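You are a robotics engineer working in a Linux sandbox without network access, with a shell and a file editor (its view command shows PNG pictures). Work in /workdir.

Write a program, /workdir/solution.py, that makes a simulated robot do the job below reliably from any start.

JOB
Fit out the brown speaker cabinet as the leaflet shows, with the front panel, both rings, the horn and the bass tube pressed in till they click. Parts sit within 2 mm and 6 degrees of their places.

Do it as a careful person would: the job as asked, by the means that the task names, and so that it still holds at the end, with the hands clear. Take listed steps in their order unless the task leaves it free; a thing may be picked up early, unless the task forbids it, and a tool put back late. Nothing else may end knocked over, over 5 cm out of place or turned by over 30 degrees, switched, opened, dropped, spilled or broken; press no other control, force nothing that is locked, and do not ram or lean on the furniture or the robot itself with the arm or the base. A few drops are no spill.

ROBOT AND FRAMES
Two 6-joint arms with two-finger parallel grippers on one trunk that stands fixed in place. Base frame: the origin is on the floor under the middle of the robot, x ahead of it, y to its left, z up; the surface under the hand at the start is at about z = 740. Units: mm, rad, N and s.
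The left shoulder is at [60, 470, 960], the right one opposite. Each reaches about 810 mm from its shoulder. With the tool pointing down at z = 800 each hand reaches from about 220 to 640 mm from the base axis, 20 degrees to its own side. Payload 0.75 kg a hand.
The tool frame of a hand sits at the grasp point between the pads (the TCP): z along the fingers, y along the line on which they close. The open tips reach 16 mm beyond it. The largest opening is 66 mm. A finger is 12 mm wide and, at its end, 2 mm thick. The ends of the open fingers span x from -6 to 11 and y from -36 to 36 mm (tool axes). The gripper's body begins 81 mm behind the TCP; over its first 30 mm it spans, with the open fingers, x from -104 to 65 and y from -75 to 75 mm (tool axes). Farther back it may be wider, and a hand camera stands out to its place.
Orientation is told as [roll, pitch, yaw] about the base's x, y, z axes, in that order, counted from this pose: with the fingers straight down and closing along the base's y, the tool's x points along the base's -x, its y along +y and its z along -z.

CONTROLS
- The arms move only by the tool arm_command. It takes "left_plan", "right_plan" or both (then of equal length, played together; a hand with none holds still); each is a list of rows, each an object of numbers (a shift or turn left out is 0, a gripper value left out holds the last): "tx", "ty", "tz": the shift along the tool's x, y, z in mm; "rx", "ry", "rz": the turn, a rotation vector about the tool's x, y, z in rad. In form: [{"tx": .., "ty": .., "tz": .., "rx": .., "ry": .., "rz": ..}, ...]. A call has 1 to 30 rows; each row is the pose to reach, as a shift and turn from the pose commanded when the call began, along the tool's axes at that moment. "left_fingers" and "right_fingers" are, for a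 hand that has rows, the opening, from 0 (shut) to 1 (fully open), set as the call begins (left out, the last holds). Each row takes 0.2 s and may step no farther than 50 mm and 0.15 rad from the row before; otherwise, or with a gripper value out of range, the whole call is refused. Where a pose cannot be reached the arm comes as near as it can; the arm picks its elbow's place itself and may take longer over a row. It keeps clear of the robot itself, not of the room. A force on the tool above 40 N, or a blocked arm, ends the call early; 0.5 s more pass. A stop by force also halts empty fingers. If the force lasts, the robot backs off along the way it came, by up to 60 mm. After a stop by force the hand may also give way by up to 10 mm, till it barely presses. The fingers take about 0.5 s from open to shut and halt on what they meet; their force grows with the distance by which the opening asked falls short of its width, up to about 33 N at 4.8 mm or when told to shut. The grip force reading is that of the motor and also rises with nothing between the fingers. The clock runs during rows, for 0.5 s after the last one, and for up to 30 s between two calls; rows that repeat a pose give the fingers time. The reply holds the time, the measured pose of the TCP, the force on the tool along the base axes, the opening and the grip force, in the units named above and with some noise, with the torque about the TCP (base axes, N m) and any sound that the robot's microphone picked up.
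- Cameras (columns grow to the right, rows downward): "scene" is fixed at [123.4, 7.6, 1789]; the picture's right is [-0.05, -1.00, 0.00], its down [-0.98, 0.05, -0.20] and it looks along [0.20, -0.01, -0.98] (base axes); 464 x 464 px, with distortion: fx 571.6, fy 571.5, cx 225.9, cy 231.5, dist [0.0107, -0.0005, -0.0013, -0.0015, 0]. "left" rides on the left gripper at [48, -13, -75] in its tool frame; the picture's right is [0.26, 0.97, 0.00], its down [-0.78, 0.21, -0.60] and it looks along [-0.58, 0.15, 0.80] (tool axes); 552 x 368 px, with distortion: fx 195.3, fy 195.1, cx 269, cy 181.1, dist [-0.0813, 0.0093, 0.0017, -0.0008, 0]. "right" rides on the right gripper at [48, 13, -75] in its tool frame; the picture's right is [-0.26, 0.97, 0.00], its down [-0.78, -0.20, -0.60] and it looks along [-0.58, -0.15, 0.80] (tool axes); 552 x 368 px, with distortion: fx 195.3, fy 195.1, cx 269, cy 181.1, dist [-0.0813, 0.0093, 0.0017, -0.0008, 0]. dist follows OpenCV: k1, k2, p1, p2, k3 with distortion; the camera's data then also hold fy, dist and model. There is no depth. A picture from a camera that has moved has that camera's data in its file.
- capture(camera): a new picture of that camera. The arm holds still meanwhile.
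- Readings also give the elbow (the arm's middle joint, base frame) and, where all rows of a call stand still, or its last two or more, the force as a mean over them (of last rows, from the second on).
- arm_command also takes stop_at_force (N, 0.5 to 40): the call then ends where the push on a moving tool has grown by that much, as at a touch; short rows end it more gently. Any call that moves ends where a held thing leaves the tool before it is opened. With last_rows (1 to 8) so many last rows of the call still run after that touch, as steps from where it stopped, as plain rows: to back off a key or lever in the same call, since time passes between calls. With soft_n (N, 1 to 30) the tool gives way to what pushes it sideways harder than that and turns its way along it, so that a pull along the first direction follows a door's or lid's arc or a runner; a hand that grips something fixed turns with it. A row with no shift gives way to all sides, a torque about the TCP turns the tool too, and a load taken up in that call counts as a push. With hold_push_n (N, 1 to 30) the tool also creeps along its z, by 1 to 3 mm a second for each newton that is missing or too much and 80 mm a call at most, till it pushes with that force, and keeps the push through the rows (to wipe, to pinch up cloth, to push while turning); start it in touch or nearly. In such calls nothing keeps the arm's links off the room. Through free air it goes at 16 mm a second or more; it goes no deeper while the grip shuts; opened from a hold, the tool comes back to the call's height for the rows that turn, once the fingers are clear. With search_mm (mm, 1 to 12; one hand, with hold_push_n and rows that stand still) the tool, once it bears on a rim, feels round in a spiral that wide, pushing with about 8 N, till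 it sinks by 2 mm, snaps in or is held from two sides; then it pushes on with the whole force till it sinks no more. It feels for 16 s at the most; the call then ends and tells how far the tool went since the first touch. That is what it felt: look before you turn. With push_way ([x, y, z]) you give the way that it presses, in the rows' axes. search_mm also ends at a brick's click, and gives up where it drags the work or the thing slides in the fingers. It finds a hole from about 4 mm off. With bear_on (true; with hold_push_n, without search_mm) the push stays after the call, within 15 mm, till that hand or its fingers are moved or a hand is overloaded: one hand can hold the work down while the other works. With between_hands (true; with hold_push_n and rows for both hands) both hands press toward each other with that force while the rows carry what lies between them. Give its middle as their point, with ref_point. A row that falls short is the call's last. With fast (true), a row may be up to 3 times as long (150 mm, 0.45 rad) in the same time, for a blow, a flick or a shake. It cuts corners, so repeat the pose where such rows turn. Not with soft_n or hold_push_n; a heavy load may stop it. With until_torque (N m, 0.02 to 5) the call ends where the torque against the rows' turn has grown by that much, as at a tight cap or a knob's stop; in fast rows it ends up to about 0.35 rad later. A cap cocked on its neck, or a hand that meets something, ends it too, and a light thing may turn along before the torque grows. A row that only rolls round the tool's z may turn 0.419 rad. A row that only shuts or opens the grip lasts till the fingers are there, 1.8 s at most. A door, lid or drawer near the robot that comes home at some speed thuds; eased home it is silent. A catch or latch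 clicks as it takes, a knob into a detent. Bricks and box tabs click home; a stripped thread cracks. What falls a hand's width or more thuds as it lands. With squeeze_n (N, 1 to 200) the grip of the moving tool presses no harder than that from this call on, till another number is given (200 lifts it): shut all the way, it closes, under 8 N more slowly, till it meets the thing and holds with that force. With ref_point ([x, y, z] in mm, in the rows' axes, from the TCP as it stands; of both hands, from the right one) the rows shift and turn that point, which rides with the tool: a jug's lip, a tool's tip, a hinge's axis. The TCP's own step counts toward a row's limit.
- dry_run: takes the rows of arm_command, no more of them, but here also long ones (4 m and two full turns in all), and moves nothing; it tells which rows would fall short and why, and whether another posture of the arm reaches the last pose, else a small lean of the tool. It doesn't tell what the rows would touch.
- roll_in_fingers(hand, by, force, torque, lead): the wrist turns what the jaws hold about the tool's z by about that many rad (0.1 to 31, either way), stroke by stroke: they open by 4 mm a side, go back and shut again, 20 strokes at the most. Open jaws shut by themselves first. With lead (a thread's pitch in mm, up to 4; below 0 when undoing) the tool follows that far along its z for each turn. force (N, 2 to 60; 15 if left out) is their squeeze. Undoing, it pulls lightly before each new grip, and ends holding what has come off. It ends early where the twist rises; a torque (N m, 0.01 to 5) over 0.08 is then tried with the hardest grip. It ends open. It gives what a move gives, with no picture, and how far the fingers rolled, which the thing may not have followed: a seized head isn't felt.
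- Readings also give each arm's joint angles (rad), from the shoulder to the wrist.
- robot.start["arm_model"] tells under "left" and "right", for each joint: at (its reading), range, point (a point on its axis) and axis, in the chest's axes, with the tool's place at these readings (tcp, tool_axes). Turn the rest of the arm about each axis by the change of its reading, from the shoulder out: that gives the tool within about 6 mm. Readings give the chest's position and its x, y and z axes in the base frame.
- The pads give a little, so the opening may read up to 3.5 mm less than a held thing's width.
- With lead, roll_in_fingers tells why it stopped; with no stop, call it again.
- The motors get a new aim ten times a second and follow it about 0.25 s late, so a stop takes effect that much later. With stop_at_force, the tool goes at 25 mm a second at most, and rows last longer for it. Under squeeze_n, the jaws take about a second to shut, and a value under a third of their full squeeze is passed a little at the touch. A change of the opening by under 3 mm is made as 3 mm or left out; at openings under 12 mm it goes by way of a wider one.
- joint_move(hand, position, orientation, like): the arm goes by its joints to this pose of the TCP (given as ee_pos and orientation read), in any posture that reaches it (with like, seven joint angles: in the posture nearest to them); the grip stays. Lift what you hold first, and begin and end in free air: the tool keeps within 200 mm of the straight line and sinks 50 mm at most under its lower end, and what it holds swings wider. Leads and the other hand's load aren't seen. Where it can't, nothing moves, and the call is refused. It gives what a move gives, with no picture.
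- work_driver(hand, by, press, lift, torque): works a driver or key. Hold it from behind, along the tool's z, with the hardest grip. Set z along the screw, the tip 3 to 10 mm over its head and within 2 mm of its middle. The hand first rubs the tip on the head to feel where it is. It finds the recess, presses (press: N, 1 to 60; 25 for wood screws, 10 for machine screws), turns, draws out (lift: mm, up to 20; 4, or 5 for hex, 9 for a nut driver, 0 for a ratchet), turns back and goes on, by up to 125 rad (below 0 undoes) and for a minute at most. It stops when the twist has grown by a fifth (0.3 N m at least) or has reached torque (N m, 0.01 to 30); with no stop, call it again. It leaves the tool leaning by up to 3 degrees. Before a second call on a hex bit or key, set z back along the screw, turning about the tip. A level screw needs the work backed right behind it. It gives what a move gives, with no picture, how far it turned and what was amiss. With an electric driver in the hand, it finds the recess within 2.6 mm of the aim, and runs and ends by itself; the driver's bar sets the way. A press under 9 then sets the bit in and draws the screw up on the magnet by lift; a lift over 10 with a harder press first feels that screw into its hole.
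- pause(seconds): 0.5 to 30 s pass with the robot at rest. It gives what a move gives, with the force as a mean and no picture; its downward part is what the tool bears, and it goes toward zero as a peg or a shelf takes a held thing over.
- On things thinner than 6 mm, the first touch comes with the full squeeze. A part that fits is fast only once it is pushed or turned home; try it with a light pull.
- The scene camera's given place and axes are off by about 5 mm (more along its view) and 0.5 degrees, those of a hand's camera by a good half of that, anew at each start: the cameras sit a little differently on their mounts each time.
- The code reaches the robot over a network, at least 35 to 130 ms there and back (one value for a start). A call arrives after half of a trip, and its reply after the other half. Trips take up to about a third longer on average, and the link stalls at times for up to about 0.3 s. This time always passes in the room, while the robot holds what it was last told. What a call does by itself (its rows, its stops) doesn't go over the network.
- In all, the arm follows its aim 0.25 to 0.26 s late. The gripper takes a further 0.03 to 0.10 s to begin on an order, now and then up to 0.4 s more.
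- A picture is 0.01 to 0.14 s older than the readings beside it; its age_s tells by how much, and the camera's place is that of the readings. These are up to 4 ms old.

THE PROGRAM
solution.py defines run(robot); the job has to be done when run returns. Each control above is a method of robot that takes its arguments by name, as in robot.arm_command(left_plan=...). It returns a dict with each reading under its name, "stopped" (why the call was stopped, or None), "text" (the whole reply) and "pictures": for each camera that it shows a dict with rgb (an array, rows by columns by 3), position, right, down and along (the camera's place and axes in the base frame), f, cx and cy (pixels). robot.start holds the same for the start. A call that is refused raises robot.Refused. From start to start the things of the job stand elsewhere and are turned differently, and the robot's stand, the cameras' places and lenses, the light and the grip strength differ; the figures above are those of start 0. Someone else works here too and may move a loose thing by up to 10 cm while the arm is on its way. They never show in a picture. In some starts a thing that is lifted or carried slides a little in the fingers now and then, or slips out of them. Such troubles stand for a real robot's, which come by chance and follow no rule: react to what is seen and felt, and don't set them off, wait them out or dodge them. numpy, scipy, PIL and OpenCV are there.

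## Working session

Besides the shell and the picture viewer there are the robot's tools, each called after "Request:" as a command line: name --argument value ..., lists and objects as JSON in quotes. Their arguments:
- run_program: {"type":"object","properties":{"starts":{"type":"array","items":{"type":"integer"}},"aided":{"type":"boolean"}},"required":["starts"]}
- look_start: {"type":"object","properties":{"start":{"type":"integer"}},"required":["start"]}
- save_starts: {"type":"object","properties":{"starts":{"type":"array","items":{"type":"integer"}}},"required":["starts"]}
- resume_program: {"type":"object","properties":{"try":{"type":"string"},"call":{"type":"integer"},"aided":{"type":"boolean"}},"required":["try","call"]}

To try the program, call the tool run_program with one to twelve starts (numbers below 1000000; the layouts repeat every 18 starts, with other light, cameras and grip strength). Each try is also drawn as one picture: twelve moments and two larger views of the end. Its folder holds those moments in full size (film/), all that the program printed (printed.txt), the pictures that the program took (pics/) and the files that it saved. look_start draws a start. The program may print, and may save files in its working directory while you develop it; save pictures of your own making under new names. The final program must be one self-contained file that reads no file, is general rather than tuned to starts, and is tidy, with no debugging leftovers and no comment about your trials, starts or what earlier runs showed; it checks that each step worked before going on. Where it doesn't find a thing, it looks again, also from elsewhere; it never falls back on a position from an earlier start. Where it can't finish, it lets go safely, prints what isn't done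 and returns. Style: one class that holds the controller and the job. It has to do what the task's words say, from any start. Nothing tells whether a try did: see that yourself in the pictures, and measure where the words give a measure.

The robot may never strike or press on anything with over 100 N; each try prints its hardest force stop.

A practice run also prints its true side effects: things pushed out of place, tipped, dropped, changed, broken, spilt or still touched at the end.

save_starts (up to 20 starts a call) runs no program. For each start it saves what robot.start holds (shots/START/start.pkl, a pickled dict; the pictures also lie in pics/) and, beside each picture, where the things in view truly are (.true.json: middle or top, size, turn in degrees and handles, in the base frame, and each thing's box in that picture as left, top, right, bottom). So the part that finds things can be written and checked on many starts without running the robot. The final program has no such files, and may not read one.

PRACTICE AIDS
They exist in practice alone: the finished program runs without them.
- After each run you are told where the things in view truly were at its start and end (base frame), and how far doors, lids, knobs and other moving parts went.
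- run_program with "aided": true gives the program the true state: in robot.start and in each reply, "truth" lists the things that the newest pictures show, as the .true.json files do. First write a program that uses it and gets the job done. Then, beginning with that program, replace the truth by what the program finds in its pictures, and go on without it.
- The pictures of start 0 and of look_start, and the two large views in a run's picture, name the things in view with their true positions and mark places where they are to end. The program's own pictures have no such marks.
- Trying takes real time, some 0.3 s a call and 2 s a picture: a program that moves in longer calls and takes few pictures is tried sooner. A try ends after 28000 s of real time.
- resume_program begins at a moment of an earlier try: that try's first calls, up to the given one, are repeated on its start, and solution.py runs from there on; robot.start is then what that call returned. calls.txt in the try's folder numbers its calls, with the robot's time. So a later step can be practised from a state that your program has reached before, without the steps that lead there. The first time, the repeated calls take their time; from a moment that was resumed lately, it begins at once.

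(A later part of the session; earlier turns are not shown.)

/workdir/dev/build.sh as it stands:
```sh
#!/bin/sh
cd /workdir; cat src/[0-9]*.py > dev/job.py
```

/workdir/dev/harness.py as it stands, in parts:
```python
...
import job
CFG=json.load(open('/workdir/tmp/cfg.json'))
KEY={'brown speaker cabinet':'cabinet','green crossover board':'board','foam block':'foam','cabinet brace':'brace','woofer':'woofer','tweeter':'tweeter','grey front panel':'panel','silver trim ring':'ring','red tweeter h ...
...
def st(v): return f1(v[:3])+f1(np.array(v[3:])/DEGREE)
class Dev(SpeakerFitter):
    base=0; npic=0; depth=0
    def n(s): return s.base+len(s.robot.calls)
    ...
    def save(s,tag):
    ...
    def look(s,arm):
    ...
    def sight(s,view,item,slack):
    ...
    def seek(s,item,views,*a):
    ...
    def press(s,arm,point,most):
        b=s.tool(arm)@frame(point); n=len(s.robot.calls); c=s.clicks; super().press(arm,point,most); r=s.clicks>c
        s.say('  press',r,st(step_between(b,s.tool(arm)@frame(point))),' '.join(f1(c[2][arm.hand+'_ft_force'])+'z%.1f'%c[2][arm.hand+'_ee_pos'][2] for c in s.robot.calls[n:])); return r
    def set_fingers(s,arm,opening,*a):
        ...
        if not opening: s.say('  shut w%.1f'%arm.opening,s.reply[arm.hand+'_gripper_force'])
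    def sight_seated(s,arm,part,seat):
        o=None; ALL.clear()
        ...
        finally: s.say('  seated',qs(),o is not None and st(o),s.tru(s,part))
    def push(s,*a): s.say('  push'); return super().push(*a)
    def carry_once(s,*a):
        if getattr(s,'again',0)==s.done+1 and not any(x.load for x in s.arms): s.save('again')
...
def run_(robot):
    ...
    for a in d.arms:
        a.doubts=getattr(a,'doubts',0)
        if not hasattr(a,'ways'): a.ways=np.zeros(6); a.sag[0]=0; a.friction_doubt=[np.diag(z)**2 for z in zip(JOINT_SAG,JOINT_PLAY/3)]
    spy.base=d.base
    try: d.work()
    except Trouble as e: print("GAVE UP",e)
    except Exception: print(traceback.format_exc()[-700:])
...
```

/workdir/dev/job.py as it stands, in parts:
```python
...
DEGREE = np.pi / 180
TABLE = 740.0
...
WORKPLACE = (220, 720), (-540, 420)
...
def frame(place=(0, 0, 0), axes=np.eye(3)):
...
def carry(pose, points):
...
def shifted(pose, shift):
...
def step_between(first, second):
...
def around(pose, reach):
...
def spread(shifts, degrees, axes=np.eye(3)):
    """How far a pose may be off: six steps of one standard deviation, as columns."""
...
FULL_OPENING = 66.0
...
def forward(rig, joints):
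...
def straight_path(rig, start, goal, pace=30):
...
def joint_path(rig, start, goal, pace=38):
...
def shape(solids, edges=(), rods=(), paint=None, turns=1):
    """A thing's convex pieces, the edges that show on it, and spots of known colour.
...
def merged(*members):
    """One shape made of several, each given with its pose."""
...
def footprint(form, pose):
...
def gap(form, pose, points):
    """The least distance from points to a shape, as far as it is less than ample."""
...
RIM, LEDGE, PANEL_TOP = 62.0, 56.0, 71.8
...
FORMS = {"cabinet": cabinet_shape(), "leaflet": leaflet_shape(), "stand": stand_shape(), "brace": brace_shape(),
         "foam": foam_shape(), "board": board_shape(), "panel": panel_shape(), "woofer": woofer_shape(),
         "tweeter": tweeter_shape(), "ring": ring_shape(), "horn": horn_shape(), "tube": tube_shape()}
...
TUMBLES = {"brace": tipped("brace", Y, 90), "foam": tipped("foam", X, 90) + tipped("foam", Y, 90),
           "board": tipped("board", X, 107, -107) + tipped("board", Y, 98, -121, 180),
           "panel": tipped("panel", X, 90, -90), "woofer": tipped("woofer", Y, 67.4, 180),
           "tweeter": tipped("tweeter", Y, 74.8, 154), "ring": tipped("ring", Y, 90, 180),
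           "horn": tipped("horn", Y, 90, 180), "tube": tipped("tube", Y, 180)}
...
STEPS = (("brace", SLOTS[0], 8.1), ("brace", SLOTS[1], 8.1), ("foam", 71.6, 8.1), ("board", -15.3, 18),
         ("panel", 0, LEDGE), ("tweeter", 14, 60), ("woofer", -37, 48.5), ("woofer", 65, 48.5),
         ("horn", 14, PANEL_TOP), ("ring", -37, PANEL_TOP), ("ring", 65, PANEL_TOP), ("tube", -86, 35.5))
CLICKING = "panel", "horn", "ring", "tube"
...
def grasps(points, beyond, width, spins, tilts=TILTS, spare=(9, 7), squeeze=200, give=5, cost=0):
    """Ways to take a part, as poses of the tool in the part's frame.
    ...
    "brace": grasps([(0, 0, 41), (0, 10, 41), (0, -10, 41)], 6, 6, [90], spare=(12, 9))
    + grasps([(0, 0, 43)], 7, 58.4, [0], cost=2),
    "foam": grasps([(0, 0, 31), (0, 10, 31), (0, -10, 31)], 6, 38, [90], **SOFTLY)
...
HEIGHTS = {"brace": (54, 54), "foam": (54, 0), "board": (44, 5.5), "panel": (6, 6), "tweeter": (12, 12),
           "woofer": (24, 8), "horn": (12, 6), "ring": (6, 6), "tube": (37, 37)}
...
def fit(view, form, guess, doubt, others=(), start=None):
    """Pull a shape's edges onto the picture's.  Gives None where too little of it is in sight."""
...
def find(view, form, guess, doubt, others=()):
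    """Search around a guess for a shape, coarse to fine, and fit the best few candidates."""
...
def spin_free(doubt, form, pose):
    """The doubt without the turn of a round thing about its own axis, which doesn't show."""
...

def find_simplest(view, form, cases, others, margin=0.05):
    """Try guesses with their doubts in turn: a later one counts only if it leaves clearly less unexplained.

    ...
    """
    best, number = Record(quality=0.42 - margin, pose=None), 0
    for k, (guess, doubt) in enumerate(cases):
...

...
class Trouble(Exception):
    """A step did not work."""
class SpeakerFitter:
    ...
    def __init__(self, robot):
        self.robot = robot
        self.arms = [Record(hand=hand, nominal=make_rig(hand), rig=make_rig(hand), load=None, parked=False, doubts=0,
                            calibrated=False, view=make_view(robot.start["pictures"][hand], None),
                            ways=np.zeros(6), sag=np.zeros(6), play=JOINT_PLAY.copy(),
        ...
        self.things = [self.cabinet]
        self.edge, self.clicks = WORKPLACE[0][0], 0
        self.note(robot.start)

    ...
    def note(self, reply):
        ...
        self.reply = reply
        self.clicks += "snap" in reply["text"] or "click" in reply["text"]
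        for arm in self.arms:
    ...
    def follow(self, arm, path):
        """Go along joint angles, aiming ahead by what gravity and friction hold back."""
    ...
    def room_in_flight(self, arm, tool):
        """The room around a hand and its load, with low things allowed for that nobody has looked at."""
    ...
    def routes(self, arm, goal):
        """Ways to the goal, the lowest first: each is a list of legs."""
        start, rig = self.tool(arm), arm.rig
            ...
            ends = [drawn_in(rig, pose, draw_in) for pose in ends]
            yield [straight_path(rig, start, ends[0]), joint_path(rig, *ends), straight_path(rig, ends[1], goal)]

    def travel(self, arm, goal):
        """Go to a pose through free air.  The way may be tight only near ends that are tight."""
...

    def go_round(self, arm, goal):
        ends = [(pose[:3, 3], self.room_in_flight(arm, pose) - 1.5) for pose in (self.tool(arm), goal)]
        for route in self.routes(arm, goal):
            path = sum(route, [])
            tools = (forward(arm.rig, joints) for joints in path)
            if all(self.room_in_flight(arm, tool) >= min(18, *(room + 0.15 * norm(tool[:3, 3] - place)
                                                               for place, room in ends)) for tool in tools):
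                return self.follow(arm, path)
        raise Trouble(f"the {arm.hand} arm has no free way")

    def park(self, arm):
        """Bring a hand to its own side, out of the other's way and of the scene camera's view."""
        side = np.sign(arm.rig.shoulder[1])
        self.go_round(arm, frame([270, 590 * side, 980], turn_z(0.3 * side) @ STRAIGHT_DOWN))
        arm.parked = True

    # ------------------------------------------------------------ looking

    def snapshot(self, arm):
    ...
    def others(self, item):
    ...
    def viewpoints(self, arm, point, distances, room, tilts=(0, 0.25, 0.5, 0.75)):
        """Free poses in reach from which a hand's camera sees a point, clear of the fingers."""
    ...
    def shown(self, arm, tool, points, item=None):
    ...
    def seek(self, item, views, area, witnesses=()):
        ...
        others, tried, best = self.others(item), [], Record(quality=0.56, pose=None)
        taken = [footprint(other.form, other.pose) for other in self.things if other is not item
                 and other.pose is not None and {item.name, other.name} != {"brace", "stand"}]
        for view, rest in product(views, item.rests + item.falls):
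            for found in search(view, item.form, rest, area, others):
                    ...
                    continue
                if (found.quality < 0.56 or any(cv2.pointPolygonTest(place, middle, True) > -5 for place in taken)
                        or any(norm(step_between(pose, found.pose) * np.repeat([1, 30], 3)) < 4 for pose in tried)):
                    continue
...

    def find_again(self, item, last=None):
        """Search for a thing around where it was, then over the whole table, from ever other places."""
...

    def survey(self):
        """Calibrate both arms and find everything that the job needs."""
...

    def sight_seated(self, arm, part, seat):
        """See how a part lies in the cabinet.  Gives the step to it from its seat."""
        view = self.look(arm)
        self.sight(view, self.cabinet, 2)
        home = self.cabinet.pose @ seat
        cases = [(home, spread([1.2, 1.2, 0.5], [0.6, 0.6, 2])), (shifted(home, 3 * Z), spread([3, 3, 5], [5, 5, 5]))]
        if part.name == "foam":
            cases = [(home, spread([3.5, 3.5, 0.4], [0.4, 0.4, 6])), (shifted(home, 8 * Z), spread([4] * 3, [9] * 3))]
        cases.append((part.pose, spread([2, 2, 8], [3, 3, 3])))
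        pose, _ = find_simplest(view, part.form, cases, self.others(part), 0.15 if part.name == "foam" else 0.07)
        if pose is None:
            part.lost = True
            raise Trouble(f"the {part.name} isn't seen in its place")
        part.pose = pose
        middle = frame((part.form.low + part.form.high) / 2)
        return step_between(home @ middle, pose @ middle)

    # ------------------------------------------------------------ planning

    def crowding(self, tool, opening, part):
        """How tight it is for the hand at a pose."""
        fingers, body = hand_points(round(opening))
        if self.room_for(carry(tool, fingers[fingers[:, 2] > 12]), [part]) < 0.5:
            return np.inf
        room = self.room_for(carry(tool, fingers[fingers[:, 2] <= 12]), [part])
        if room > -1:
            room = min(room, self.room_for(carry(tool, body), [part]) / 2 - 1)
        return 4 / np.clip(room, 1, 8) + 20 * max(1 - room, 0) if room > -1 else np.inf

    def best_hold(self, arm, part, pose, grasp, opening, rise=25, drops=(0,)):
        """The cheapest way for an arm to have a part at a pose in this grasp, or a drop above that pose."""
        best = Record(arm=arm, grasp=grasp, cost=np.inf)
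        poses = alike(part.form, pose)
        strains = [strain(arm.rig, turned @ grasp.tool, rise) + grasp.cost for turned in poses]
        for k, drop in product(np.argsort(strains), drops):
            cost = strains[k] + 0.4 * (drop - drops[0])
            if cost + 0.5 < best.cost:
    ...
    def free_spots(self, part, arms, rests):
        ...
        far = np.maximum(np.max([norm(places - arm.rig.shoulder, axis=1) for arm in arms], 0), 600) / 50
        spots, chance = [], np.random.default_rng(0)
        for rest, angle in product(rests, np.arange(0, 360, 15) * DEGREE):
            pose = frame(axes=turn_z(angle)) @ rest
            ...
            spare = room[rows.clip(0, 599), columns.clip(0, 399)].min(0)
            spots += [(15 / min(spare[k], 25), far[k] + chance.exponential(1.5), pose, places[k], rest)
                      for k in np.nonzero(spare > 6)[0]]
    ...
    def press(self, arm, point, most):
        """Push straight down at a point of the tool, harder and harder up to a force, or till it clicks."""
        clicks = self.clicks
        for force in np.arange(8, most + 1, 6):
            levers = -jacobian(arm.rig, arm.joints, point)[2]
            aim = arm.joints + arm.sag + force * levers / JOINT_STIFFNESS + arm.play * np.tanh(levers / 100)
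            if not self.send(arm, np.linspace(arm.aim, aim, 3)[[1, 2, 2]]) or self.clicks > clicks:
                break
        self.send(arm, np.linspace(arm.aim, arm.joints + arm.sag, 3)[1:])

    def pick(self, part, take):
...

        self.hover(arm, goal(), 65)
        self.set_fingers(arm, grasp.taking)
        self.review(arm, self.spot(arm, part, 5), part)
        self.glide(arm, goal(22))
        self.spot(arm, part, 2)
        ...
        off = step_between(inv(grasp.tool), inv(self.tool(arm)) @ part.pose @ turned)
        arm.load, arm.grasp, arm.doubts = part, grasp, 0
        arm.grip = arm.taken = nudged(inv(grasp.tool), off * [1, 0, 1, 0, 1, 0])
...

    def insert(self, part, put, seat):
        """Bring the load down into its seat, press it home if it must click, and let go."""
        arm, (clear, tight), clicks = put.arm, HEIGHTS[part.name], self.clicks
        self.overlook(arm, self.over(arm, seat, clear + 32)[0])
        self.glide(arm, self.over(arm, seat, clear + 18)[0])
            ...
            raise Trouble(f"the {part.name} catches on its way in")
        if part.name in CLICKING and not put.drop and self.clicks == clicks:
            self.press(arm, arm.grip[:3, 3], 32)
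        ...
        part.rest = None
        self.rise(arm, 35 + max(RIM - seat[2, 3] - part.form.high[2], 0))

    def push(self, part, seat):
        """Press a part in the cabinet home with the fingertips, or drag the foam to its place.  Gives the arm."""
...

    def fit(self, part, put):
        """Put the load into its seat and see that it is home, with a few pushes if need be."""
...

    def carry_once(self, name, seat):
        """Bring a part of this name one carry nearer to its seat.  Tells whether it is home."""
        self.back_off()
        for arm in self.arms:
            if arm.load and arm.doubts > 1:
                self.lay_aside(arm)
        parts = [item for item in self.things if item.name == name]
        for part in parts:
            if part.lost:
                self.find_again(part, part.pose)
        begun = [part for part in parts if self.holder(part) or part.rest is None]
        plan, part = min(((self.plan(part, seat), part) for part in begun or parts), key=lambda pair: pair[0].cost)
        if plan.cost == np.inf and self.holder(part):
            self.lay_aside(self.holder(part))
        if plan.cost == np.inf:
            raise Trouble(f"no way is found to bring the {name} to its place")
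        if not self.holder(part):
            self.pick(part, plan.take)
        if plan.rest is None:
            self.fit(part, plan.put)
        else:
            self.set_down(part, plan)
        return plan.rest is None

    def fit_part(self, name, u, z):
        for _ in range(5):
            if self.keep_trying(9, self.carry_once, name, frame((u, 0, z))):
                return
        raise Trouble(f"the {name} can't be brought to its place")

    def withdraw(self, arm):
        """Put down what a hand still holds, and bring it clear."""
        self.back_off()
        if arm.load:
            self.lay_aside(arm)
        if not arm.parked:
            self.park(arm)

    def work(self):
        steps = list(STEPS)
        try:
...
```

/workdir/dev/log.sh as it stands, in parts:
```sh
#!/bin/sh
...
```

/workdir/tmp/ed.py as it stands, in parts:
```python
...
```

```bash
cd /workdir/dev; echo $PYTHONPATH; PYTHONPATH=$PYTHONPATH:. python3 ../tmp/way.py
```

```text
[ 657.71 -431.15  740.  ] [613.45 -81.21 740.  ] -0.8534385882184545 [ 441.2  -217.4   740.11]
[[   0.81   -0.56    0.17  653.99]
 [  -0.55   -0.83   -0.12 -428.64]
 [   0.21    0.     -0.98  761.71]
 [   0.      0.      0.      1.  ]] 66.1 40.6
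0 [ 654. -429.  762.] -22.16568059655276 0.21525679976073153
22 [ 654. -429.  784.] -2.519759607619588 0.2528304438899922
45 [ 654. -429.  807.] 3.8198995761713928 0.2878736252113596
65 [ 654. -429.  827.] 6.759665252683419 0.31459942965592935
25.0 [[  -1.      0.05    0.    437.04]
 [   0.05    1.      0.   -217.18]
 [  -0.      0.     -1.    867.67]
 [   0.      0.      0.      1.  ]]
['25', '25 25 25 25 25 25 25 25 25 25 25 25 25 25 25 25 25 25 25 25 20 15 10 8 5 4 3 7 10 14 17 21 20 17 14 11 10 9 8', '8 7 7']
['25 25 25 25', '25 25 25 25 25 25 25 25 25 25 25 25 25 25 25 25 25 25 25 25 25 25 25 25 25 25 25 25 25 25 25 25 25 25 25 25 25 25 25', '25 18 5 7 7']
['25 25 25 25 25 25 25 25', '25 25 25 25 25 25 25 25 25 25 25 25 25 25 25 25 25 25 25 25 25 25 25 25 25 25 25 25 25 25 25 25 25 25 25 25 25 25', '25 25 25 25 25 14 6 8 7']
['25 25', '25 25 25 25 25 25 25 25 25 25 25 25 25 25 25 25 25 25 25 25 25 20 16 12 11 9 9 8 11 14 18 21 20 17 14 11 10 9 8', '8 8 7 7']
['25 25 25 25 25', '25 25 25 25 25 25 25 25 25 25 25 25 25 25 25 25 25 25 25 25 25 25 25 25 25 25 25 25 25 25 25 25 25 25 25 25 25 25 25', '25 23 14 6 8 7']
['25 25 25 25 25 25 25 25', '25 25 25 25 25 25 25 25 25 25 25 25 25 25 25 25 25 25 25 25 25 25 25 25 25 25 25 25 25 25 25 25 25 25 25 25 25 25 25', '25 25 25 25 25 14 6 8 7']
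['25 25 25 25', '25 25 25 25 25 25 25 25 25 25 25 25 25 25 25 25 25 25 25 25 25 25 25 21 17 14 13 15 15 15 16 20 22 20 16 13 11 10 9 8', '8 8 8 8 7 7']
['25 25 25 25 25', '25 25 25 25 25 25 25 25 25 25 25 25 25 25 25 25 25 25 25 25 25 25 25 25 25 25 25 25 25 25 25 25 25 25 25 25 25 25 25', '25 25 23 12 7 8 7']
['25 25 25 25 25 25 25 25 25', '25 25 25 25 25 25 25 25 25 25 25 25 25 25 25 25 25 25 25 25 25 25 25 25 25 25 25 25 25 25 25 25 25 25 25 25 25 25 25', '25 25 25 25 25 23 14 6 8 7']
['25 25 25 25 25', '25 25 25 25 25 25 25 25 25 25 25 25 25 25 25 25 25 25 25 25 25 25 25 25 24 23 21 19 19 22 24 22 21 20 20 20 17 15 14 13', '11 8 8 8 8 7 7']
['25 25 25 25 25 25', '25 25 25 25 25 25 25 25 25 25 25 25 25 25 25 25 25 25 25 25 25 25 25 25 25 25 25 25 25 25 25 25 25 25 25 25 25 25 25', '25 25 25 19 9 7 8 7']
['25 25 25 25 25 25 25 25 25', '25 25 25 25 25 25 25 25 25 25 25 25 25 25 25 25 25 25 25 25 25 25 25 25 25 25 25 25 25 25 25 25 25 25 25 25 25 25 25', '25 25 25 25 25 25 23 10 7 8 7']
['25 25 25 25 25 25 25 25', '25 25 25 25 25 25 25 25 25 25 25 25 25 25 25 25 25 25 25 25 25 25 25 25 25 25 25 25 25 25 25 25 25 25 25 25 25 25 25 25', '25 25 22 17 11 8 8 8 7 7']
['25 25 25 25 25 25 25 25 25', '25 25 25 25 25 25 25 25 25 25 25 25 25 25 25 25 25 25 25 25 25 25 25 25 25 25 25 25 25 25 25 25 25 25 25 25 25 25 25 25', '25 25 25 25 24 16 7 7 7 7']
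['25 25 25 25 25 25 25 25 25 25 25', '25 25 25 25 25 25 25 25 25 25 25 25 25 25 25 25 25 25 25 25 25 25 25 25 25 25 25 25 25 25 25 25 25 25 25 25 25 25 25', '25 25 25 25 25 25 25 20 8 7 8 7']
```

```bash
cd /workdir; ls runs | tail -50 | tr '\n' ' '; for f in $(grep -l "slipped out" runs/*/log.txt runs/*/printed.txt 2>/dev/null | sed 's/\/[a-z]*.txt//' | sort -u); do echo "== $f"; F=$f/log.txt; test -f $F || F=$f/printed.txt; grep -B4 -A2 "slipped out" $F | cut -c1-200 | head -16; done
```

```text
017_start27 020_start36 020_start38 020_start40 020_start44 021_start40 022_start36 023_start40 024_start40 025_start40 026_start40 027_start40 028_start40 029_start40 030_start36 031_start36 032_start36 033_start1 034_start36 035_start36 036_start37 036_start38 036_start39 036_start40 036_start41 036_start42 036_start43 036_start44 036_start45 036_start46 036_start47 036_start48 037_start48 038_start48 039_start48 040_start48 041_start48 042_start39 043_start37 043_start41 043_start42 043_start43 043_start44 043_start46 043_start49 043_start50 044_start38 044_start40 044_start47 044_start50 == runs/036_start38
 433   743s   shut w50.7 33.5
 435   745s   load  q0.06 q0.12 [4.4 0.5 5.4][3.2 -24.0 -0.0] w51.4 T[277.0 -329.0 762.0] y-39.0 t38 z[729.0, 795.0]
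Trying again: the woofer isn't seen in the fingers.
[436] stopped in row 1 (right hand): the held thing left the tool; the commanded pose is now the measured one stopped in row 1 (right hand): the held thing left the tool; the commanded pose is now the
Trying again: the woofer has slipped out of the fingers.
 436   746s STATE again real 1735 cpu 136
 443   761s   seek woofer 3 False
== runs/044_start38
 150   297s   load  q67/68/62/67/48/29/38/37 [0.1 -0.0 0.1][0.1 0.0 0.1] w4.8 T[433.0 -48.0 852.0] y-91.0 t1 z[828.0, 876.0]
 155   301s   load  q69/69 [0.1 -0.0 0.0][0.1 0.1 0.1] w4.8 T[434.0 -50.0 836.0] y-91.0 t0 z[813.0, 860.0]
 159   305s   lined up 8 [0.3 -0.6 1.4][0.0 -0.1 0.1] F [2.8 -2.0 1.2]
[163] stopped in row 1 (left hand): the held thing left the tool; the commanded pose is now the measured one stopped in row 1 (left hand): the held thing left the tool; the commanded pose is now the m
Trying again: the brace has slipped out of the fingers.
 163   308s STATE again real 353 cpu 66
 174   338s   seek brace 3 False
== runs/044_start40
  83   239s   load SLID q40/86 [2.9 0.4 3.5][-0.4 -0.3 0.2] w4.7 T[345.0 -139.0 860.0] y-92.0 t2 z[835.0, 884.0]
  86   242s   load  q80/81 [0.0 0.0 0.1][-0.0 -0.1 0.0] w4.7 T[341.0 -141.0 834.0] y-93.0 t0 z[810.0, 858.0]
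  89   244s   lined up 5 [-0.6 -0.6 -0.3][-0.2 0.2 -0.1] F [-0.9 0.1 1.1]
[99] stopped in row 1 (right hand): the held thing left the tool; the commanded pose is now the measured one stopped in row 1 (right hand): the held thing left the tool; the commanded pose is now the 
Trying again: the brace has slipped out of the fingers.
  99   252s STATE again real 286 cpu 78
 106   266s   seek brace 2 False
== runs/044_start50
 453   676s   sight woofer  q0.98 n144 [2.1 -0.8 1.4][-0.1 -0.2 -0.0] T[305.0 -369.0 756.0] y167.0 t0 z[740.0, 771.0]
 463   685s   lower left 0.5 calls 3 miss [-0.2 0.1 -0.5][0.2 0.0 0.0] F [0.8 -0.3 2.6]
 464   687s   shut w50.4 32.8
[465] stopped in row 5 (right hand): the held thing left the tool; the commanded pose is now the measured one stopped in row 5 (right hand): the held thing left the tool; the commanded pose is now the
Trying again: the woofer has slipped out of the fingers.
 465   688s STATE again real 797 cpu 103
 471   701s   seek woofer 2 [315.0 -368.6 1.7]
```

```bash
cd /workdir; sh dev/log.sh 044_start40 99 260 | head -40; cat dev/aims.py; cd dev; python3 aims.py 044_start47 84 90;  python3 aims.py 044_start47 145 156
```

```text
99 STATE again
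106 seek brace 2 False
113 seek brace 2 False
124 seek brace 4 False
136 seek brace 4 [523.5 49.5 -9]
136 plan brace 14.1 left w58 tilt 18 drop 0 relay [372.7 12] (4s)
136 plan brace 14 left w58 tilt 12 drop 0 relay [268.7 -36] (4s)
140 sight stand q0.82 n143 [-3.7 -0.5 1.8][0.4 0.2 -0.1] T[497 56 748] y-99 t0 z[740, 756]
152 lower left 0.6 calls 4 miss [-0.4 0.4 -0.6][0.4 0.5 -0.1] F[-2 3.1 1.1]
153 shut w57.3 33.0
155 load SLID q82/87 [0.2 0 1.9][0.5 1.8 0.5] w57.3 T[521 51 790] y-99 t0 z[767, 814]
159 load q79/83 [-0.8 0 -0.6][-0.1 -1.7 0.1] w57.3 T[268 -36 814] y90 t3 z[790, 837]
169 lower left 1.8 calls 6 miss [0 0.3 -1.8][0.4 -0.1 0.1] F[-1.5 5.9 7.3]
172 sight brace q0.92 n159 [0.6 -0.2 1][0.1 0.2 0.1] T[267 -34 763] y90 t0 z[740, 787]
172 STATE again
172 plan brace 13.2 left w58 tilt 18 drop 0 relay [372.7 12] (3s)
172 plan brace 1.7 right w6 tilt 0 drop 0 seat (0s)
179 sight brace q0.81 n108 [0.7 -0.1 -1.6][-0.1 -1.1 -1.1] T[267 -34 763] y90 t0 z[740, 787]
191 lower left 0.5 calls 5 miss [-0.5 -0.7 -0.5][-0.3 -0.2 -0.1] F[1 0.8 0.7]
192 shut w4.7 33.1
194 load q75/75 [-0.1 0 0.1][-0.1 -0.2 0.1] w4.7 T[265 -38 782] y90 t1 z[758, 806]
196 sight cabinet q0.79 n923 [-0.2 1.4 0.2][-0.1 0.1 -0.2] T[408 -141 771] y-93 t0 z[740, 802]
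196 load q83/84 [0 0 0.1][-0.2 -0.1 0.1] w4.7 T[342 -139 860] y88 t0 z[836, 883]
201 load q78/82 [-0.1 0 -0.1][-0.2 -0.1 0.1] w4.7 T[342 -138 836] y87 t0 z[812, 860]
205 lined up 8 [0 -0.1 0.1][0.2 0.3 0.2] F[0.4 0.8 1]
210 lower left 46.5 calls 5 miss [-1.6 -0.8 -46.5][-0.2 0.7 0.2] F[-4.4 -3.3 18.3]
Trying again: the brace catches on its way in.
211 plan brace 1 right w6 tilt 0 drop 0 seat (0s)
213 load q86/86 [0 0 0.1][-0.3 0 0.1] w4.7 T[342 -138 858] y87 t1 z[834, 882]
218 load q79/80 [0.1 0 0][-0.2 0 0] w4.7 T[342 -139 837] y87 t0 z[813, 860]
222 lined up 8 [0.1 -0.4 0.6][-0.4 -0.3 0] F[1 0.5 1.6]
227 lower left 46.4 calls 5 miss [-2.1 -0.2 -46.4][-0.2 0.6 0.1] F[-3.1 -5 18.7]
Trying again: the brace catches on its way in.
228 plan brace 1 right w6 tilt 0 drop 0 seat (0s)
230 load q85/85 [0.1 0 0.1][-0.3 0.2 0.1] w4.7 T[342 -138 858] y87 t1 z[834, 881]
234 load q86/88 [0.2 0 0.1][-0.2 0.2 0.1] w4.7 T[343 -139 837] y87 t0 z[813, 861]
238 lined up 7 [-0.2 -0.4 0][-0.2 0.1 -0.2] F[0.8 0.1 1.3]
242 lower left 46.3 calls 4 miss [-1 -1.3 -46.3][-0.7 0.3 0.1] F[-2.8 -2.8 18.9]
Trying again: the brace catches on its way in.
243 plan brace 1 right w6 tilt 0 drop 0 seat (0s)
from dbg import *
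def aims(run):
    """(n,hand,nrows,aim,joints,force,fingers) for each move of a from-scratch run"""
    C=pickle.load(open(f'/workdir/runs/{run}/calls.pkl','rb')); cmd={}; out=[]
    for n,(name,kw,r) in enumerate(C,1):
        if name=='joint_move': h=kw['hand']; cmd[h]=frame(kw['position'],Rotation.from_euler('xyz',kw['orientation']).as_matrix()@STRAIGHT_DOWN); rows=0
        elif name=='arm_command':
            h='left' if 'left_plan' in kw else 'right'; row=list(kw[h+'_plan'][-1].values()); rows=len(kw[h+'_plan']); cmd[h]=cmd[h]@frame(row[:3],turn(row[3:]))
        else: continue
        rig=make_rig(h); j=np.array(r[h+'_joint angles'])[[0,1,3,4,5,6]]
        miss=step_between(forward(rig,j),toolof(r,h)); w=np.repeat([5e-3,.7],3); S=jacobian(rig,j)*w[:,None]; j=j+np.linalg.solve(S.T@S+np.eye(6),S.T@(w*miss))
        out.append(Record(n=n,h=h,rows=rows,aim=inverse(rig,cmd[h]),j=j,F=r[h+'_ft_force'],p=np.array(r[h+'_ee_pos']),fing=h+'_fingers' in kw,t=r['clock']))
        if r['stopped']: cmd[h]=forward(rig,j)
    return out
if __name__=='__main__':
    import sys; A=aims(sys.argv[1]); f=lambda v:' '.join('%3.0f'%x for x in 1e3*v)
    for a,b in zip(A,A[1:]):
        if int(sys.argv[2])<=b.n<=int(sys.argv[3]): print(b.n,b.h[0],'r%d'%b.rows,'F'*b.fing,'daim',f(b.aim-a.aim),'| dj',f(b.j-a.j),'| lead',f(b.aim-b.j),'|',(b.p-a.p).round(1),b.F)
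    print(b.j)
84 r r5  daim -12  47  37  17 -83 -33 | dj  -3  41  29  19 -75 -34 | lead  -7   1 -22   5   2  -5 | [  2.6   1.9 -31.9] [-0.3, 0.5, 0.8]
86 r r1  daim   0   0  12   0 -20  -6 | dj  -0   5   2   4 -14  -7 | lead  -6  -4 -11   2  -4  -3 | [ 0.9  1.  -3.2] [0.9, 0.4, 1.1]
87 r r1  daim  -1   0   6  -0  -6  -4 | dj  -1   9  12   0 -15  -1 | lead  -7 -14 -17   1   4  -6 | [-0.1 -1.7 -9.4] [3.4, 2.9, -0.5]
88 r r1  daim  10  15  10  -0 -20  -7 | dj   1   4  15   0 -26 -11 | lead   3  -2 -23   1  10  -2 | [ 0.9  0.2 -6.4] [-1.6, -2.0, 0.3]
89 r r1  daim   0   8  -0   6 -14  -5 | dj   0  13   1   3  -8  -2 | lead   3  -8 -24   4   4  -4 | [-0.8 -0.4 -8.2] [-4.7, -5.3, 0.7]
90 r r1 F daim  -0  -0   0   0  -0  -0 | dj  -0   1  -3  -0   3   0 | lead   3  -9 -20   5   1  -4 | [0.1 0.1 0.5] [-2.2, -3.3, 1.8]
[0.59 0.46 1.58 0.02 1.11 0.63]
145 l r5  daim   0  47 -19  -2 -53   5 | dj   2  53 -10  -7 -49   7 | lead   4 -11 -21   0   2   6 | [  2.4  -5.  -24.6] [-2.3, 5.5, 0.9]
146 l r1  daim  -0   4   0  -2  24   3 | dj  -0   4  -4   2  24   1 | lead   4 -11 -16  -4   1   9 | [-2.   3.4 -2. ] [-2.0, 5.1, -0.5]
147 l r1  daim -11   5  -0  -0  -6  -0 | dj  -3   7  -4  -0   5   0 | lead  -4 -13 -13  -4 -10   9 | [ 1.1  1.4 -3.1] [-3.2, 4.9, 1.2]
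148 l r1  daim  12   7  -0  -0  -5   0 | dj   0   7  -1  -1  -8   9 | lead   7 -14 -12  -2  -7  -1 | [ 0.4 -0.5 -3.6] [-2.5, 5.8, 1.4]
149 l r1  daim   1   7  -0   0  -6 -11 | dj   5   7  -4  -4  -5  -1 | lead   4 -14  -8   1  -8 -11 | [-1.5 -1.8 -3. ] [-1.5, 3.9, 1.3]
150 l r1  daim -12   6   0  14  -1 -11 | dj  -2   6  -0  12  -3 -19 | lead  -7 -15  -8   3  -6  -3 | [-1.1 -0.2 -3.3] [-2.6, 4.0, -0.6]
151 l r1  daim  -3   0  14   1 -23  -0 | dj  -5   2  -0   2 -18  -2 | lead  -5 -17   6   1 -11  -1 | [ 3.6 -1.7 -0.1] [-1.8, 0.5, 1.1]
152 l r1  daim  -1   0   5  -0  -9   0 | dj  -0   0  -0   0  -3  -0 | lead  -6 -17  11   1 -17  -1 | [ 0.4 -0.5  0. ] [-0.5, -1.2, 0.8]
153 l r1  daim  -0   0   7   0 -10  -0 | dj  -0  -0  11   0 -23   0 | lead  -6 -17   7   1  -4  -1 | [ 0.6 -1.  -2.1] [-0.6, -1.7, 7.3]
154 l r1  daim  -0  -0   1  -0  -2   0 | dj  -0  -0   1  -0  -2  -0 | lead  -6 -16   7   1  -3  -1 | [ 0.2 -0.3  0. ] [0.3, -1.5, 5.6]
155 l r1  daim  -0   3   7  -0 -10  -0 | dj  -0  -1   4   0  -7  -0 | lead  -6 -12  11   1  -7  -1 | [ 0.2 -0.1 -0.2] [0.3, -0.8, 8.4]
156 l r1 F daim   0  -0  -0  -0   0   0 | dj   0  -1   0  -1   0   0 | lead  -6 -12  10   1  -7  -1 | [0.  0.  0.2] [0.1, 1.3, -0.1]
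[0.59 0.46 1.58 0.02 1.11 0.63]
```

```bash
cd /workdir; for r in 044_start38 044_start47 044_start50 043_start49 043_start50; do echo == $r; sh dev/log.sh $r | grep -E "STATE [0-9]|seated|push" | sed -E 's/ z\[.*//' | awk '/STATE/{printf "\n%s ", $4; next} {printf "%s; ", $0}' | cut -c1-420; done
```

```text
== 044_start38

brace 110 seated q79/77/96 [0.2 2 3.1][-0.2 -0.8 0] T[335 -48 771] y-91 t0; 110 push; 129 seated q77/81/80 [-0.1 -0.7 0.1][0.3 0.3 0.4] T[335 -48 771] y-91 t0; 
brace 
== 044_start47

brace 122 seated q82/91 [0.2 0.4 0][-0.1 0.1 0.2] T[372 -212 771] y88 t0; 
brace 210 seated q77/81/99 [-0.1 0.6 2.1][0.1 0 -0.3] T[473 -216 771] y-92 t0; 210 push; 228 seated q72/92 [0.1 -0.2 0.1][0 0.1 -0.1] T[473 -216 771] y-92 t0; 
foam 303 seated q70/78/85 [-1.1 0.5 0][-0.1 0 -0.5] T[509 -217 766] y87 t0; 303 push; 326 seated q76/69/66 [-0.1 -0.3 -0.4][0.1 -0.4 -0.1] T[510 -218 766] y88 t0; 
board 366 seated q75/73/74 [-0.1 0.3 0][-0.5 -0.2 1.3] T[423 -214 769] y-91 t0; 
panel 398 seated q89/92 [-0.4 -0.1 1.5][-0.1 -0.1 0.1] T[438 -214 805] y-92 t0; 398 push; 417 seated q90/92 [-0.2 0.3 0.2][0 -0.1 -0.1] T[438 -214 804] y-92 t0; 
tweeter 
== 044_start50

brace 128 seated q82/91 [-0.1 0.2 0][0 0 0.1] T[282 -60 771] y-92 t0; 
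brace 176 seated q74/93 [0.2 0.9 -0.2][0 0.3 0] T[383 -64 771] y-92 t0; 
foam 230 seated q70/93 [0 -0.6 -0.1][-0.1 0 -0.2] T[420 -67 766] y-92 t0; 
board 270 seated q74/66/65/68 [0.2 0.5 -0.3][-0.8 -0.1 0.7] T[333 -63 769] y-92 t0; 
panel 321 seated q46/89/89 [0.5 2.3 0.9][-0.2 0 0.1] T[348 -61 805] y-92 t0; 321 push; 342 seated q90/91 [0.6 2.7 -0.1][-0.2 -0.1 0.2] T[348 -61 804] y-92 t0; 
tweeter 378 seated q89/66/77 [0 -0.1 1.8][0.5 -5.4 0] T[363 -61 812] y177 t0; 378 push; 395 seated q79/66/70/74 [0.2 0 0.2][0 0 0] T[363 -61 812] y177 t0; 
woofer 450 seated q88/82/83 [-0.2 -0.7 0.4][0 0 0] T[311 -60 804] y-157 t0; 
woofer 513 seated q80/81/86 [-0.1 -0.7 0.4][-0.1 -0.1 0] T[413 -64 804] y-173 t0; 
horn 557 seated q83/90/90 [0.1 0.2 0.1][-0.1 0 0] T[363 -63 819] y-34 t0; 
ring 598 seated q76/59/82 [0.1 -0.1 0][-0.1 -1 0] T[312 -60 817] y-124 t0; 
ring 639 seated q68/62/62/88 [0 0.2 0.9][-0.2 0.7 0.2] T[414 -66 817] y38 t0; 
tube 724 seated q67/71/78 [-0.7 0.4 2.6][0.5 0.5 0] T[263 -58 799] y-100 t0; 724 push; 741 seated q68/71/71 [0.2 -0.1 0.2][0 -0.1 0] T[263 -58 798] y-100 t0; 
== 043_start49

brace 107 seated q78/78/95 [0.2 -2.4 -0.4][2.5 0.7 0.6] T[389 -49 771] y-90 t0; 
brace 175 seated q77/94 [-0.3 0.8 -0.4][0 0 -0.6] T[488 -46 771] y-90 t0; 
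foam 
== 043_start50

brace 155 seated q84/88/95 [0.1 -2.6 -1.1][2.4 0.9 0.3] T[343 -86 771] y-92 t0; 
brace 371 seated q81/86/90 [-0.5 -0.1 0][0 -0.1 0.2] T[450 -79 771] y-90 t0; 
foam 
```

```bash
cd /workdir; cp -r src src_bak_$(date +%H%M); cat > tmp/e1.py <<'E'
import sys; sys.path.insert(0,'/workdir/tmp')
from ed import *
between('40','    def go_round(self','    def park(','''    def go_round(self, arm, goal):
        """Take the first route that is free enough, else the least tight one."""
        ends = [(pose[:3, 3], self.room_in_flight(arm, pose) - 1.5) for pose in (self.tool(arm), goal)]

        def lack(joints):
            tool = forward(arm.rig, joints)
            wanted = min(18, *(room + 0.15 * norm(tool[:3, 3] - place) for place, room in ends))
            return wanted - self.room_in_flight(arm, tool)

        least, way = 8, None
        for path in self.routes(arm, goal):
            if least > 0 and all(lack(joints) < least for joints in path):
                least, way = max(map(lack, path)), path
        if way is None:
            raise Trouble(f"the {arm.hand} arm has no free way")
        self.follow(arm, way)

''')
sub('40','"""Ways to the goal, the lowest first: each is a list of legs."""','"""Paths to the goal, the lowest first."""')
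sub('40','yield [straight_path(rig, start, ends[0]), joint_path(rig, *ends), straight_path(rig, ends[1], goal)]','yield straight_path(rig, start, ends[0]) + joint_path(rig, *ends) + straight_path(rig, ends[1], goal)')
E
python3 tmp/e1.py; sh dev/build.sh; cd dev; python3 show.py 044_start38 2>&1 | tail -3; ls ../runs/044_start38 | grep -E "^v1[5-9].\.npy|state"; ls ../runs/044_start40 | grep state
```

```text
    while len(ims)%cols: ims.append(np.zeros_like(ims[0]))
          ~~~~~~~~^~~~~
ZeroDivisionError: integer modulo by zero
state_129.pkl
state_163.pkl
state_308.pkl
state_389.pkl
state_471.pkl
state_551.pkl
state_56.pkl
state_632.pkl
state_713.pkl
state_794.pkl
v150.npy
v155.npy
v169.npy
v172.npy
v174.npy
v180.npy
v183.npy
v185.npy
v189.npy
v192.npy
v195.npy
v198.npy
state_172.pkl
state_62.pkl
state_99.pkl
```

```bash
cd /workdir; cat > tmp/e2.py <<'E'
import sys; sys.path.insert(0,'/workdir/tmp')
from ed import *
sub('40','least, way = 8, None','least, way = 5, None')
sub('40','''        self.edge, self.clicks = WORKPLACE[0][0], 0
''','''        self.edge, self.clicked, self.chance = WORKPLACE[0][0], False, np.random.default_rng(0)
''')
sub('40','self.clicks += "snap" in reply["text"] or "click" in reply["text"]','self.clicked |= "snap" in reply["text"] or "click" in reply["text"]')
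sub('30','def find_simplest(view, form, cases, others, margin=0.05):','def find_simplest(view, form, cases, others, margin=0.05, least=0.42):')
sub('30','best, number = Record(quality=0.42 - margin, pose=None), 0','best, number = Record(quality=least - margin, pose=None), 0')
between('50','    def sight_seated(',None,'''    def sight_seated(self, arm, part, seat):
        """See how a part lies in the cabinet.  Gives the step to it from its seat, or None if it isn't seen there."""
        view = self.look(arm)
        self.sight(view, self.cabinet, 2)
        home = self.cabinet.pose @ seat
        cases = [(home, spread([1.2, 1.2, 0.5], [0.6, 0.6, 2])), (shifted(home, 3 * Z), spread([3, 3, 5], [5, 5, 5]))]
        if part.name == "foam":
            cases = [(home, spread([3.5, 3.5, 0.4], [0.4, 0.4, 6])), (shifted(home, 8 * Z), spread([4] * 3, [9] * 3))]
        cases.append((part.pose, spread([2, 2, 8], [3, 3, 3])))
        if part.lost:
            cases += [(guess, spread([7] * 3, [11] * 3)) for guess in (part.pose, (home + part.pose) / 2)]
        margin = {"brace": 0.2, "foam": 0.15}.get(part.name, 0.07)
        pose, _ = find_simplest(view, part.form, cases, self.others(part), margin, 0.58 if part.lost else 0.42)
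        part.lost = pose is None
        if part.lost:
            return None
        part.pose, part.rest, middle = pose, None, frame((part.form.low + part.form.high) / 2)
        return step_between(home @ middle, pose @ middle)

    def recover(self, part, seat):
        """Find a part that has fallen, in the cabinet or on the table.  Gives the arm that sees it in the cabinet."""
        home, (x, y, z) = self.cabinet.pose @ seat, part.pose[:3, 3]
        part.pose = frame([x, y, min(z, home[2, 3] + HEIGHTS[part.name][0])], home[:3, :3])
        top = carry(home, part.form.corners[part.form.corners[:, 2] > part.form.high[2] - 6]) + 2 * Z
        if gap(self.cabinet.form, self.cabinet.pose, np.array([[x, y, TABLE]])) < 15:
            for arm in self.free_arms(y):
                poses = sorted(self.viewpoints(arm, top.mean(0), (130, 170), 25, (0, 0.3)),
                               key=lambda pose: self.chance.normal(0, 0.1) - self.shown(arm, pose, top, part).mean())
                for pose in poses[:2]:
                    self.travel(arm, pose)
                    if self.sight_seated(arm, part, seat) is not None:
                        return arm
        self.find_again(part, part.pose)
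        return None

''')
between('50','    def find_again(','    def survey(','''    def free_arms(self, y):
        """The empty hands, opened for a clear view, the nearest to this side of the table first."""
        for arm in sorted(self.arms, key=lambda arm: abs(arm.rig.shoulder[1] - y)):
            if not arm.load:
                if arm.opening < FULL_OPENING - 3:
                    self.set_fingers(arm, FULL_OPENING)
                yield arm

    def find_again(self, item, last=None):
        """Search for a thing around where it was, then over the whole table, from ever other places."""
        areas = [] if last is None else [(around(last, 140), 220)]
        if item.lost:
            item.falls = TUMBLES[item.name]
        for area, away in [*areas, (WORKPLACE, 300), *((area, 170) for area, _ in areas), (WORKPLACE, 220)]:
            for arm in self.free_arms(np.mean(area[1])):
                if self.seek(item, self.sweep(arm, area, away * self.chance.uniform(0.9, 1.1)), area):
                    return
        raise Trouble(f"the {item.name} can't be found")

''')
sub('50','''        taken = [footprint(other.form, other.pose) for other in self.things if other is not item
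                 and other.pose is not None and {item.name, other.name} != {"brace", "stand"}]
''','''        taken = [(footprint(other.form, other.pose), 10 if other.name == item.name else 5) for other in self.things
                 if other is not item and other.pose is not None and {item.name, other.name} != {"brace", "stand"}]
''')
sub('50','''                if (found.quality < 0.56 or any(cv2.pointPolygonTest(place, middle, True) > -5 for place in taken)
                        or any(''','''                if any(cv2.pointPolygonTest(place, middle, True) > -margin for place, margin in taken):
                    continue
                if (found.quality < 0.56
                        or any(''')
sub('60','        spots, chance = [], np.random.default_rng(0)\n','        spots = []\n')
sub('60','far[k] + chance.exponential(1.5)','far[k] + self.chance.exponential(1.5)')
sub('70','''        clicks = self.clicks
        for force''','''        for force''')
sub('70','or self.clicks > clicks:\n                break\n        self.send','or self.clicked:\n                break\n        self.send')
sub('70','''        self.hover(arm, goal(), 65)
        self.set_fingers(arm, grasp.taking)
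''','''        self.set_fingers(arm, grasp.taking)
        self.hover(arm, goal(), 65)
''')
sub('70','arm.load, arm.grasp, arm.doubts = part, grasp, 0','arm.load, arm.grasp, arm.doubts, arm.setbacks = part, grasp, 0, 0')
sub('70','''    def insert(self, part, put, seat):''','''    def insert(self, part, put):''')
sub('70','''        arm, (clear, tight), clicks = put.arm, HEIGHTS[part.name], self.clicks
''','''        arm, seat, (clear, tight) = put.arm, inv(self.cabinet.pose) @ put.pose, HEIGHTS[part.name]
''')
sub('70','not put.drop and self.clicks == clicks:','not put.drop and not self.clicked:')
sub('70','''Bring the load down into its seat, press it home if it must click, and let go."""''','''Bring the load down into its seat, press it home if it must click, and let go.  Gives that seat."""''')
sub('70','''        self.rise(arm, 35 + max(RIM - seat[2, 3] - part.form.high[2], 0))
''','''        self.rise(arm, 35 + max(RIM - seat[2, 3] - part.form.high[2], 0))
        return seat
''')
between('70','    def fit(self, part, put):',None,'''    def settle(self, arm, part, seat):
        """Hear or see that a part in the cabinet is home, with a few pushes if need be."""
        part.tries += 1
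        loose = part.name == "foam"
        for pushes in range(5 if loose else 3):
            if pushes:
                arm = self.push(part, seat)
            if self.clicked and part.name in CLICKING:
                return self.count_in(part, seat)
            off = self.sight_seated(arm, part, seat)
            if off is None:
                raise Trouble(f"the {part.name} isn't seen in its place")
            aside, askew, allowed = norm(off[:2]), norm(off[3:]) / DEGREE, 0.9 + 0.15 * (part.tries + pushes)
            placed = aside < (allowed if loose else 3.5) and off[2] < allowed + 0.5 and askew < 3 * allowed + 1
            if placed and part.name not in CLICKING:
                return self.count_in(part, inv(self.cabinet.pose) @ part.pose if loose else seat)
            if off[2] > 3 if loose else aside > 3.5:
                break
        raise Trouble(f"the {part.name} isn't home")

    def count_in(self, part, place):
        """From now on the part belongs to the cabinet's shape."""
        self.things = [item for item in self.things if item is not part]
        self.cabinet.form = merged((self.cabinet.form, frame()), (part.form, place))

''')
between('80','    def carry_once(','    def withdraw(','''    def carry_once(self, name, seat):
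        """Bring a part of this name one carry nearer to its seat.  Tells whether it is home."""
        self.back_off()
        for arm in self.arms:
            if arm.load and (arm.doubts > 1 or arm.setbacks > 2):
                self.lay_aside(arm)
        parts = [item for item in self.things if item.name == name]
        for part in parts:
            if part.lost and (arm := self.recover(part, seat)):
                self.settle(arm, part, seat)
                return True
        begun = [part for part in parts if self.holder(part) or part.rest is None]
        plan, part = min(((self.plan(part, seat), part) for part in begun or parts), key=lambda pair: pair[0].cost)
        if plan.cost == np.inf:
            if self.holder(part):
                self.lay_aside(self.holder(part))
            raise Trouble(f"no way is found to bring the {name} to its place")
        try:
            self.carry_out(part, plan)
        except Trouble:
            plan.take.arm.setbacks += 1
            plan.take.grasp.cost += 1
            raise
        return plan.rest is None

    def carry_out(self, part, plan):
        if not self.holder(part):
            self.pick(part, plan.take)
        if plan.rest is None:
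            self.settle(plan.put.arm, part, self.insert(part, plan.put))
        else:
            self.set_down(part, plan)

    def fit_part(self, name, u, z):
        self.clicked = False
        for _ in range(5):
            if self.keep_trying(10, self.carry_once, name, frame((u, 0, z))):
                return
        raise Trouble(f"the {name} can't be brought to its place")

''')
sub('40','load=None, parked=False, doubts=0,\n                            calibrated=False,','load=None, parked=False, doubts=0,\n                            setbacks=0, calibrated=False,')
sub('25','''    + grasps([(0, 0, 43)], 7, 58.4, [0], cost=2),''','''    + grasps([(0, 0, 43)], 7, 58.4, [0], cost=2) + grasps([(0, 0, 40)], -1, 58.4, [0], (-60, -52, 52, 60), cost=4),''')
E
python3 tmp/e2.py; sh dev/build.sh; grep -n "clicks" src/*.py; python3 - <<'E'
s=open('/workdir/dev/harness.py').read()
s=s.replace("c=s.clicks; super().press(arm,point,most); r=s.clicks>c","super().press(arm,point,most); r=s.clicked")
s=s.replace("        a.doubts=getattr(a,'doubts',0)\n","        a.doubts=getattr(a,'doubts',0); a.setbacks=getattr(a,'setbacks',0)\n")
s=s.replace("    spy.base=d.base\n","    spy.base=d.base\n    if not hasattr(d,'chance'): d.chance=np.random.default_rng(0); d.clicked=False\n")
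s=s.replace("""    except Trouble as e: print("GAVE UP",e)""","""    except (Trouble,Stop) as e: print("GAVE UP",e)""")
s=s.replace("class Dev(SpeakerFitter):\n","class Stop(Exception): pass\nclass Dev(SpeakerFitter):\n")
s=s.replace("    def push(s,*a):","""    def find_again(s,*a):
        try: return super().find_again(*a)
        except Trouble as e:
            if "can't be found" in str(e): s.save('notfound'); raise Stop(str(e))
            raise
    def push(s,*a):""")
open('/workdir/dev/harness.py','w').write(s)
E
cat > tmp/empty.py <<'E'
import sys; sys.path.insert(0,'/workdir/dev')
from dbg import *
from show import load
E
cat dev/show.py
```

```text
src/70_handling.py:44:        """Push straight down at a point of the tool, harder and harder up to a force, or till it clicks."""
from dbg import *
import sys
def load(run,n):
    d=pickle.load(open(f'/workdir/runs/{run}/v{n}.pkl','rb')); f,fy,cx,cy=d['lens']
    v=make_view(dict(rgb=np.load(f'/workdir/runs/{run}/v{n}.npy'),f=f,fy=fy,cx=cx,cy=cy,dist=d['dist']),d['camera']); v.blockers=[(finger_shape(round(d['opening'],1),d['hand']),d['tool'])]
    cab=merged((FORMS['cabinet'],frame()),*[(FORMS[a],frame((u,0,z))) for a,u,z in STEPS[:d['seated']]])
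    T=[Record(name=a,pose=p,form=cab if a=='cabinet' else FORMS[a]) for a,p in d['things'] if p is not None]
    held=min([t for t in T if t.name==d['load']],key=lambda t:norm((t.pose-d['tool'])[:3,3])) if d['load'] else None
    return Record(view=v,things=T,held=held,others=lambda t:[(o.form,o.pose) for o in T if o is not t],**{k:d[k] for k in('tool','opening','truth','hand','seated')})
def zoom(v,centre,r,size=500,items=()):
    c=project(v,centre)[0]; r=r*v.lens[0]/norm(centre-v.camera[:3,3]); lo=c-r; sc=size/(2*r)
    im=cv2.warpAffine((255*np.clip(v.image[:,:,::-1]/235.,0,1)**.65).astype(np.uint8),np.array([[sc,0,-lo[0]*sc],[0,sc,-lo[1]*sc]]),(size,size),flags=cv2.INTER_CUBIC)
    for (form,pose,others),col in zip(items,[(0,255,0),(255,0,255),(255,255,0)]*4):
        e,p=features(v,form,pose,others)
        for u in project(v,carry(pose,e[:,:3]))[0]: cv2.circle(im,tuple(np.round((u-lo)*sc*16).astype(int)),14,col,-1,cv2.LINE_AA,4)
    return im
if __name__=='__main__':
    ims=[]; R=float(os.environ.get('R',60)) if (os:=__import__('os')) else 0
    for a in sys.argv[1:]:
        if 'start' in a: run=a; continue
        raw=a.endswith('r'); n=int(a.rstrip('r')); d=load(run,n); cab=d.things[0]
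        items=[] if raw else [(t.form,t.pose,d.others(t)) for t in ([d.held] if d.held else [])+[cab]]
        ims.append(label(zoom(d.view,carry(d.tool,np.array([0,0,28.])),R,460,items),f'{run[4:]} {n}'))
    sheet(ims,min(len(ims),3)); print('drawn')
```

```bash
cd /workdir; cat > tmp/empty.py <<'E'
import sys; sys.path.insert(0,'/workdir/dev')
from dbg import *
from show import load
for run,ns in (('044_start50',(128,176,230,270,342,395,450,513,557,598,639)),('044_start47',(122,228,326,366,417))):
  for n in ns:
    d=load(run,n); cab=d.things[0]
    f=find(d.view,cab.form,cab.pose,spread([2,2,1.5],[.4,.4,1]),d.others(cab)); cab.pose=f.pose
    name,u,z=STEPS[d.seated]; cab.form=merged((cab.form,frame()),(FORMS[name],frame((u,0,z))))
    name,u,z=STEPS[d.seated+1]; home=cab.pose@frame((u,0,z)); P=shifted(home,HEIGHTS[name][0]*Z)
    cases=[(home, spread([1.2, 1.2, 0.5], [0.6, 0.6, 2])), (shifted(home, 3 * Z), spread([3, 3, 5], [5, 5, 5])),(P,spread([2, 2, 8], [3, 3, 3])),(P,spread([7]*3,[11]*3)),((P+home)/2,spread([7]*3,[11]*3))]
    F=[find(d.view,FORMS[name],g,spin_free(s,FORMS[name],g),[(cab.form,cab.pose)]) for g,s in cases]
    print(run,n,name,' '.join('%.2f(%d)'%(f.quality,f.count) if f else '-' for f in F))
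E
python3 tmp/empty.py
```

```text
044_start50 128 brace 0.29(100) 0.27(120) 0.28(139) 0.34(146) 0.35(139)
044_start50 176 foam 0.05(87) 0.10(49) 0.15(98) 0.17(52) 0.15(38)
044_start50 230 board 0.14(115) 0.18(105) 0.12(182) 0.12(188) 0.20(99)
044_start50 270 panel 0.16(273) 0.11(257) 0.11(251) 0.11(251) 0.11(257)
044_start50 342 tweeter 0.16(71) 0.24(71) 0.14(85) 0.25(60) 0.24(84)
044_start50 395 woofer 0.22(119) 0.32(48) 0.27(148) 0.30(152) 0.28(145)
044_start50 450 woofer 0.20(59) 0.39(64) 0.53(25) 0.51(60) 0.51(54)
044_start50 513 horn 0.14(120) 0.28(57) 0.24(57) 0.38(32) 0.44(17)
044_start50 557 ring 0.22(70) 0.22(99) 0.23(71) 0.37(33) 0.30(24)
044_start50 598 ring 0.25(142) 0.35(152) 0.33(71) 0.55(103) 0.55(113)
044_start50 639 tube - - - - -
044_start47 122 brace 0.26(95) 0.42(127) 0.48(131) 0.56(150) 0.52(112)
044_start47 228 foam 0.16(87) 0.28(57) 0.17(135) 0.19(133) 0.31(56)
044_start47 326 board - 0.23(21) - - 0.26(40)
044_start47 366 panel 0.13(285) 0.14(275) 0.12(327) 0.12(327) 0.14(273)
044_start47 417 tweeter 0.16(71) 0.13(83) 0.12(85) 0.35(19) 0.30(48)
```

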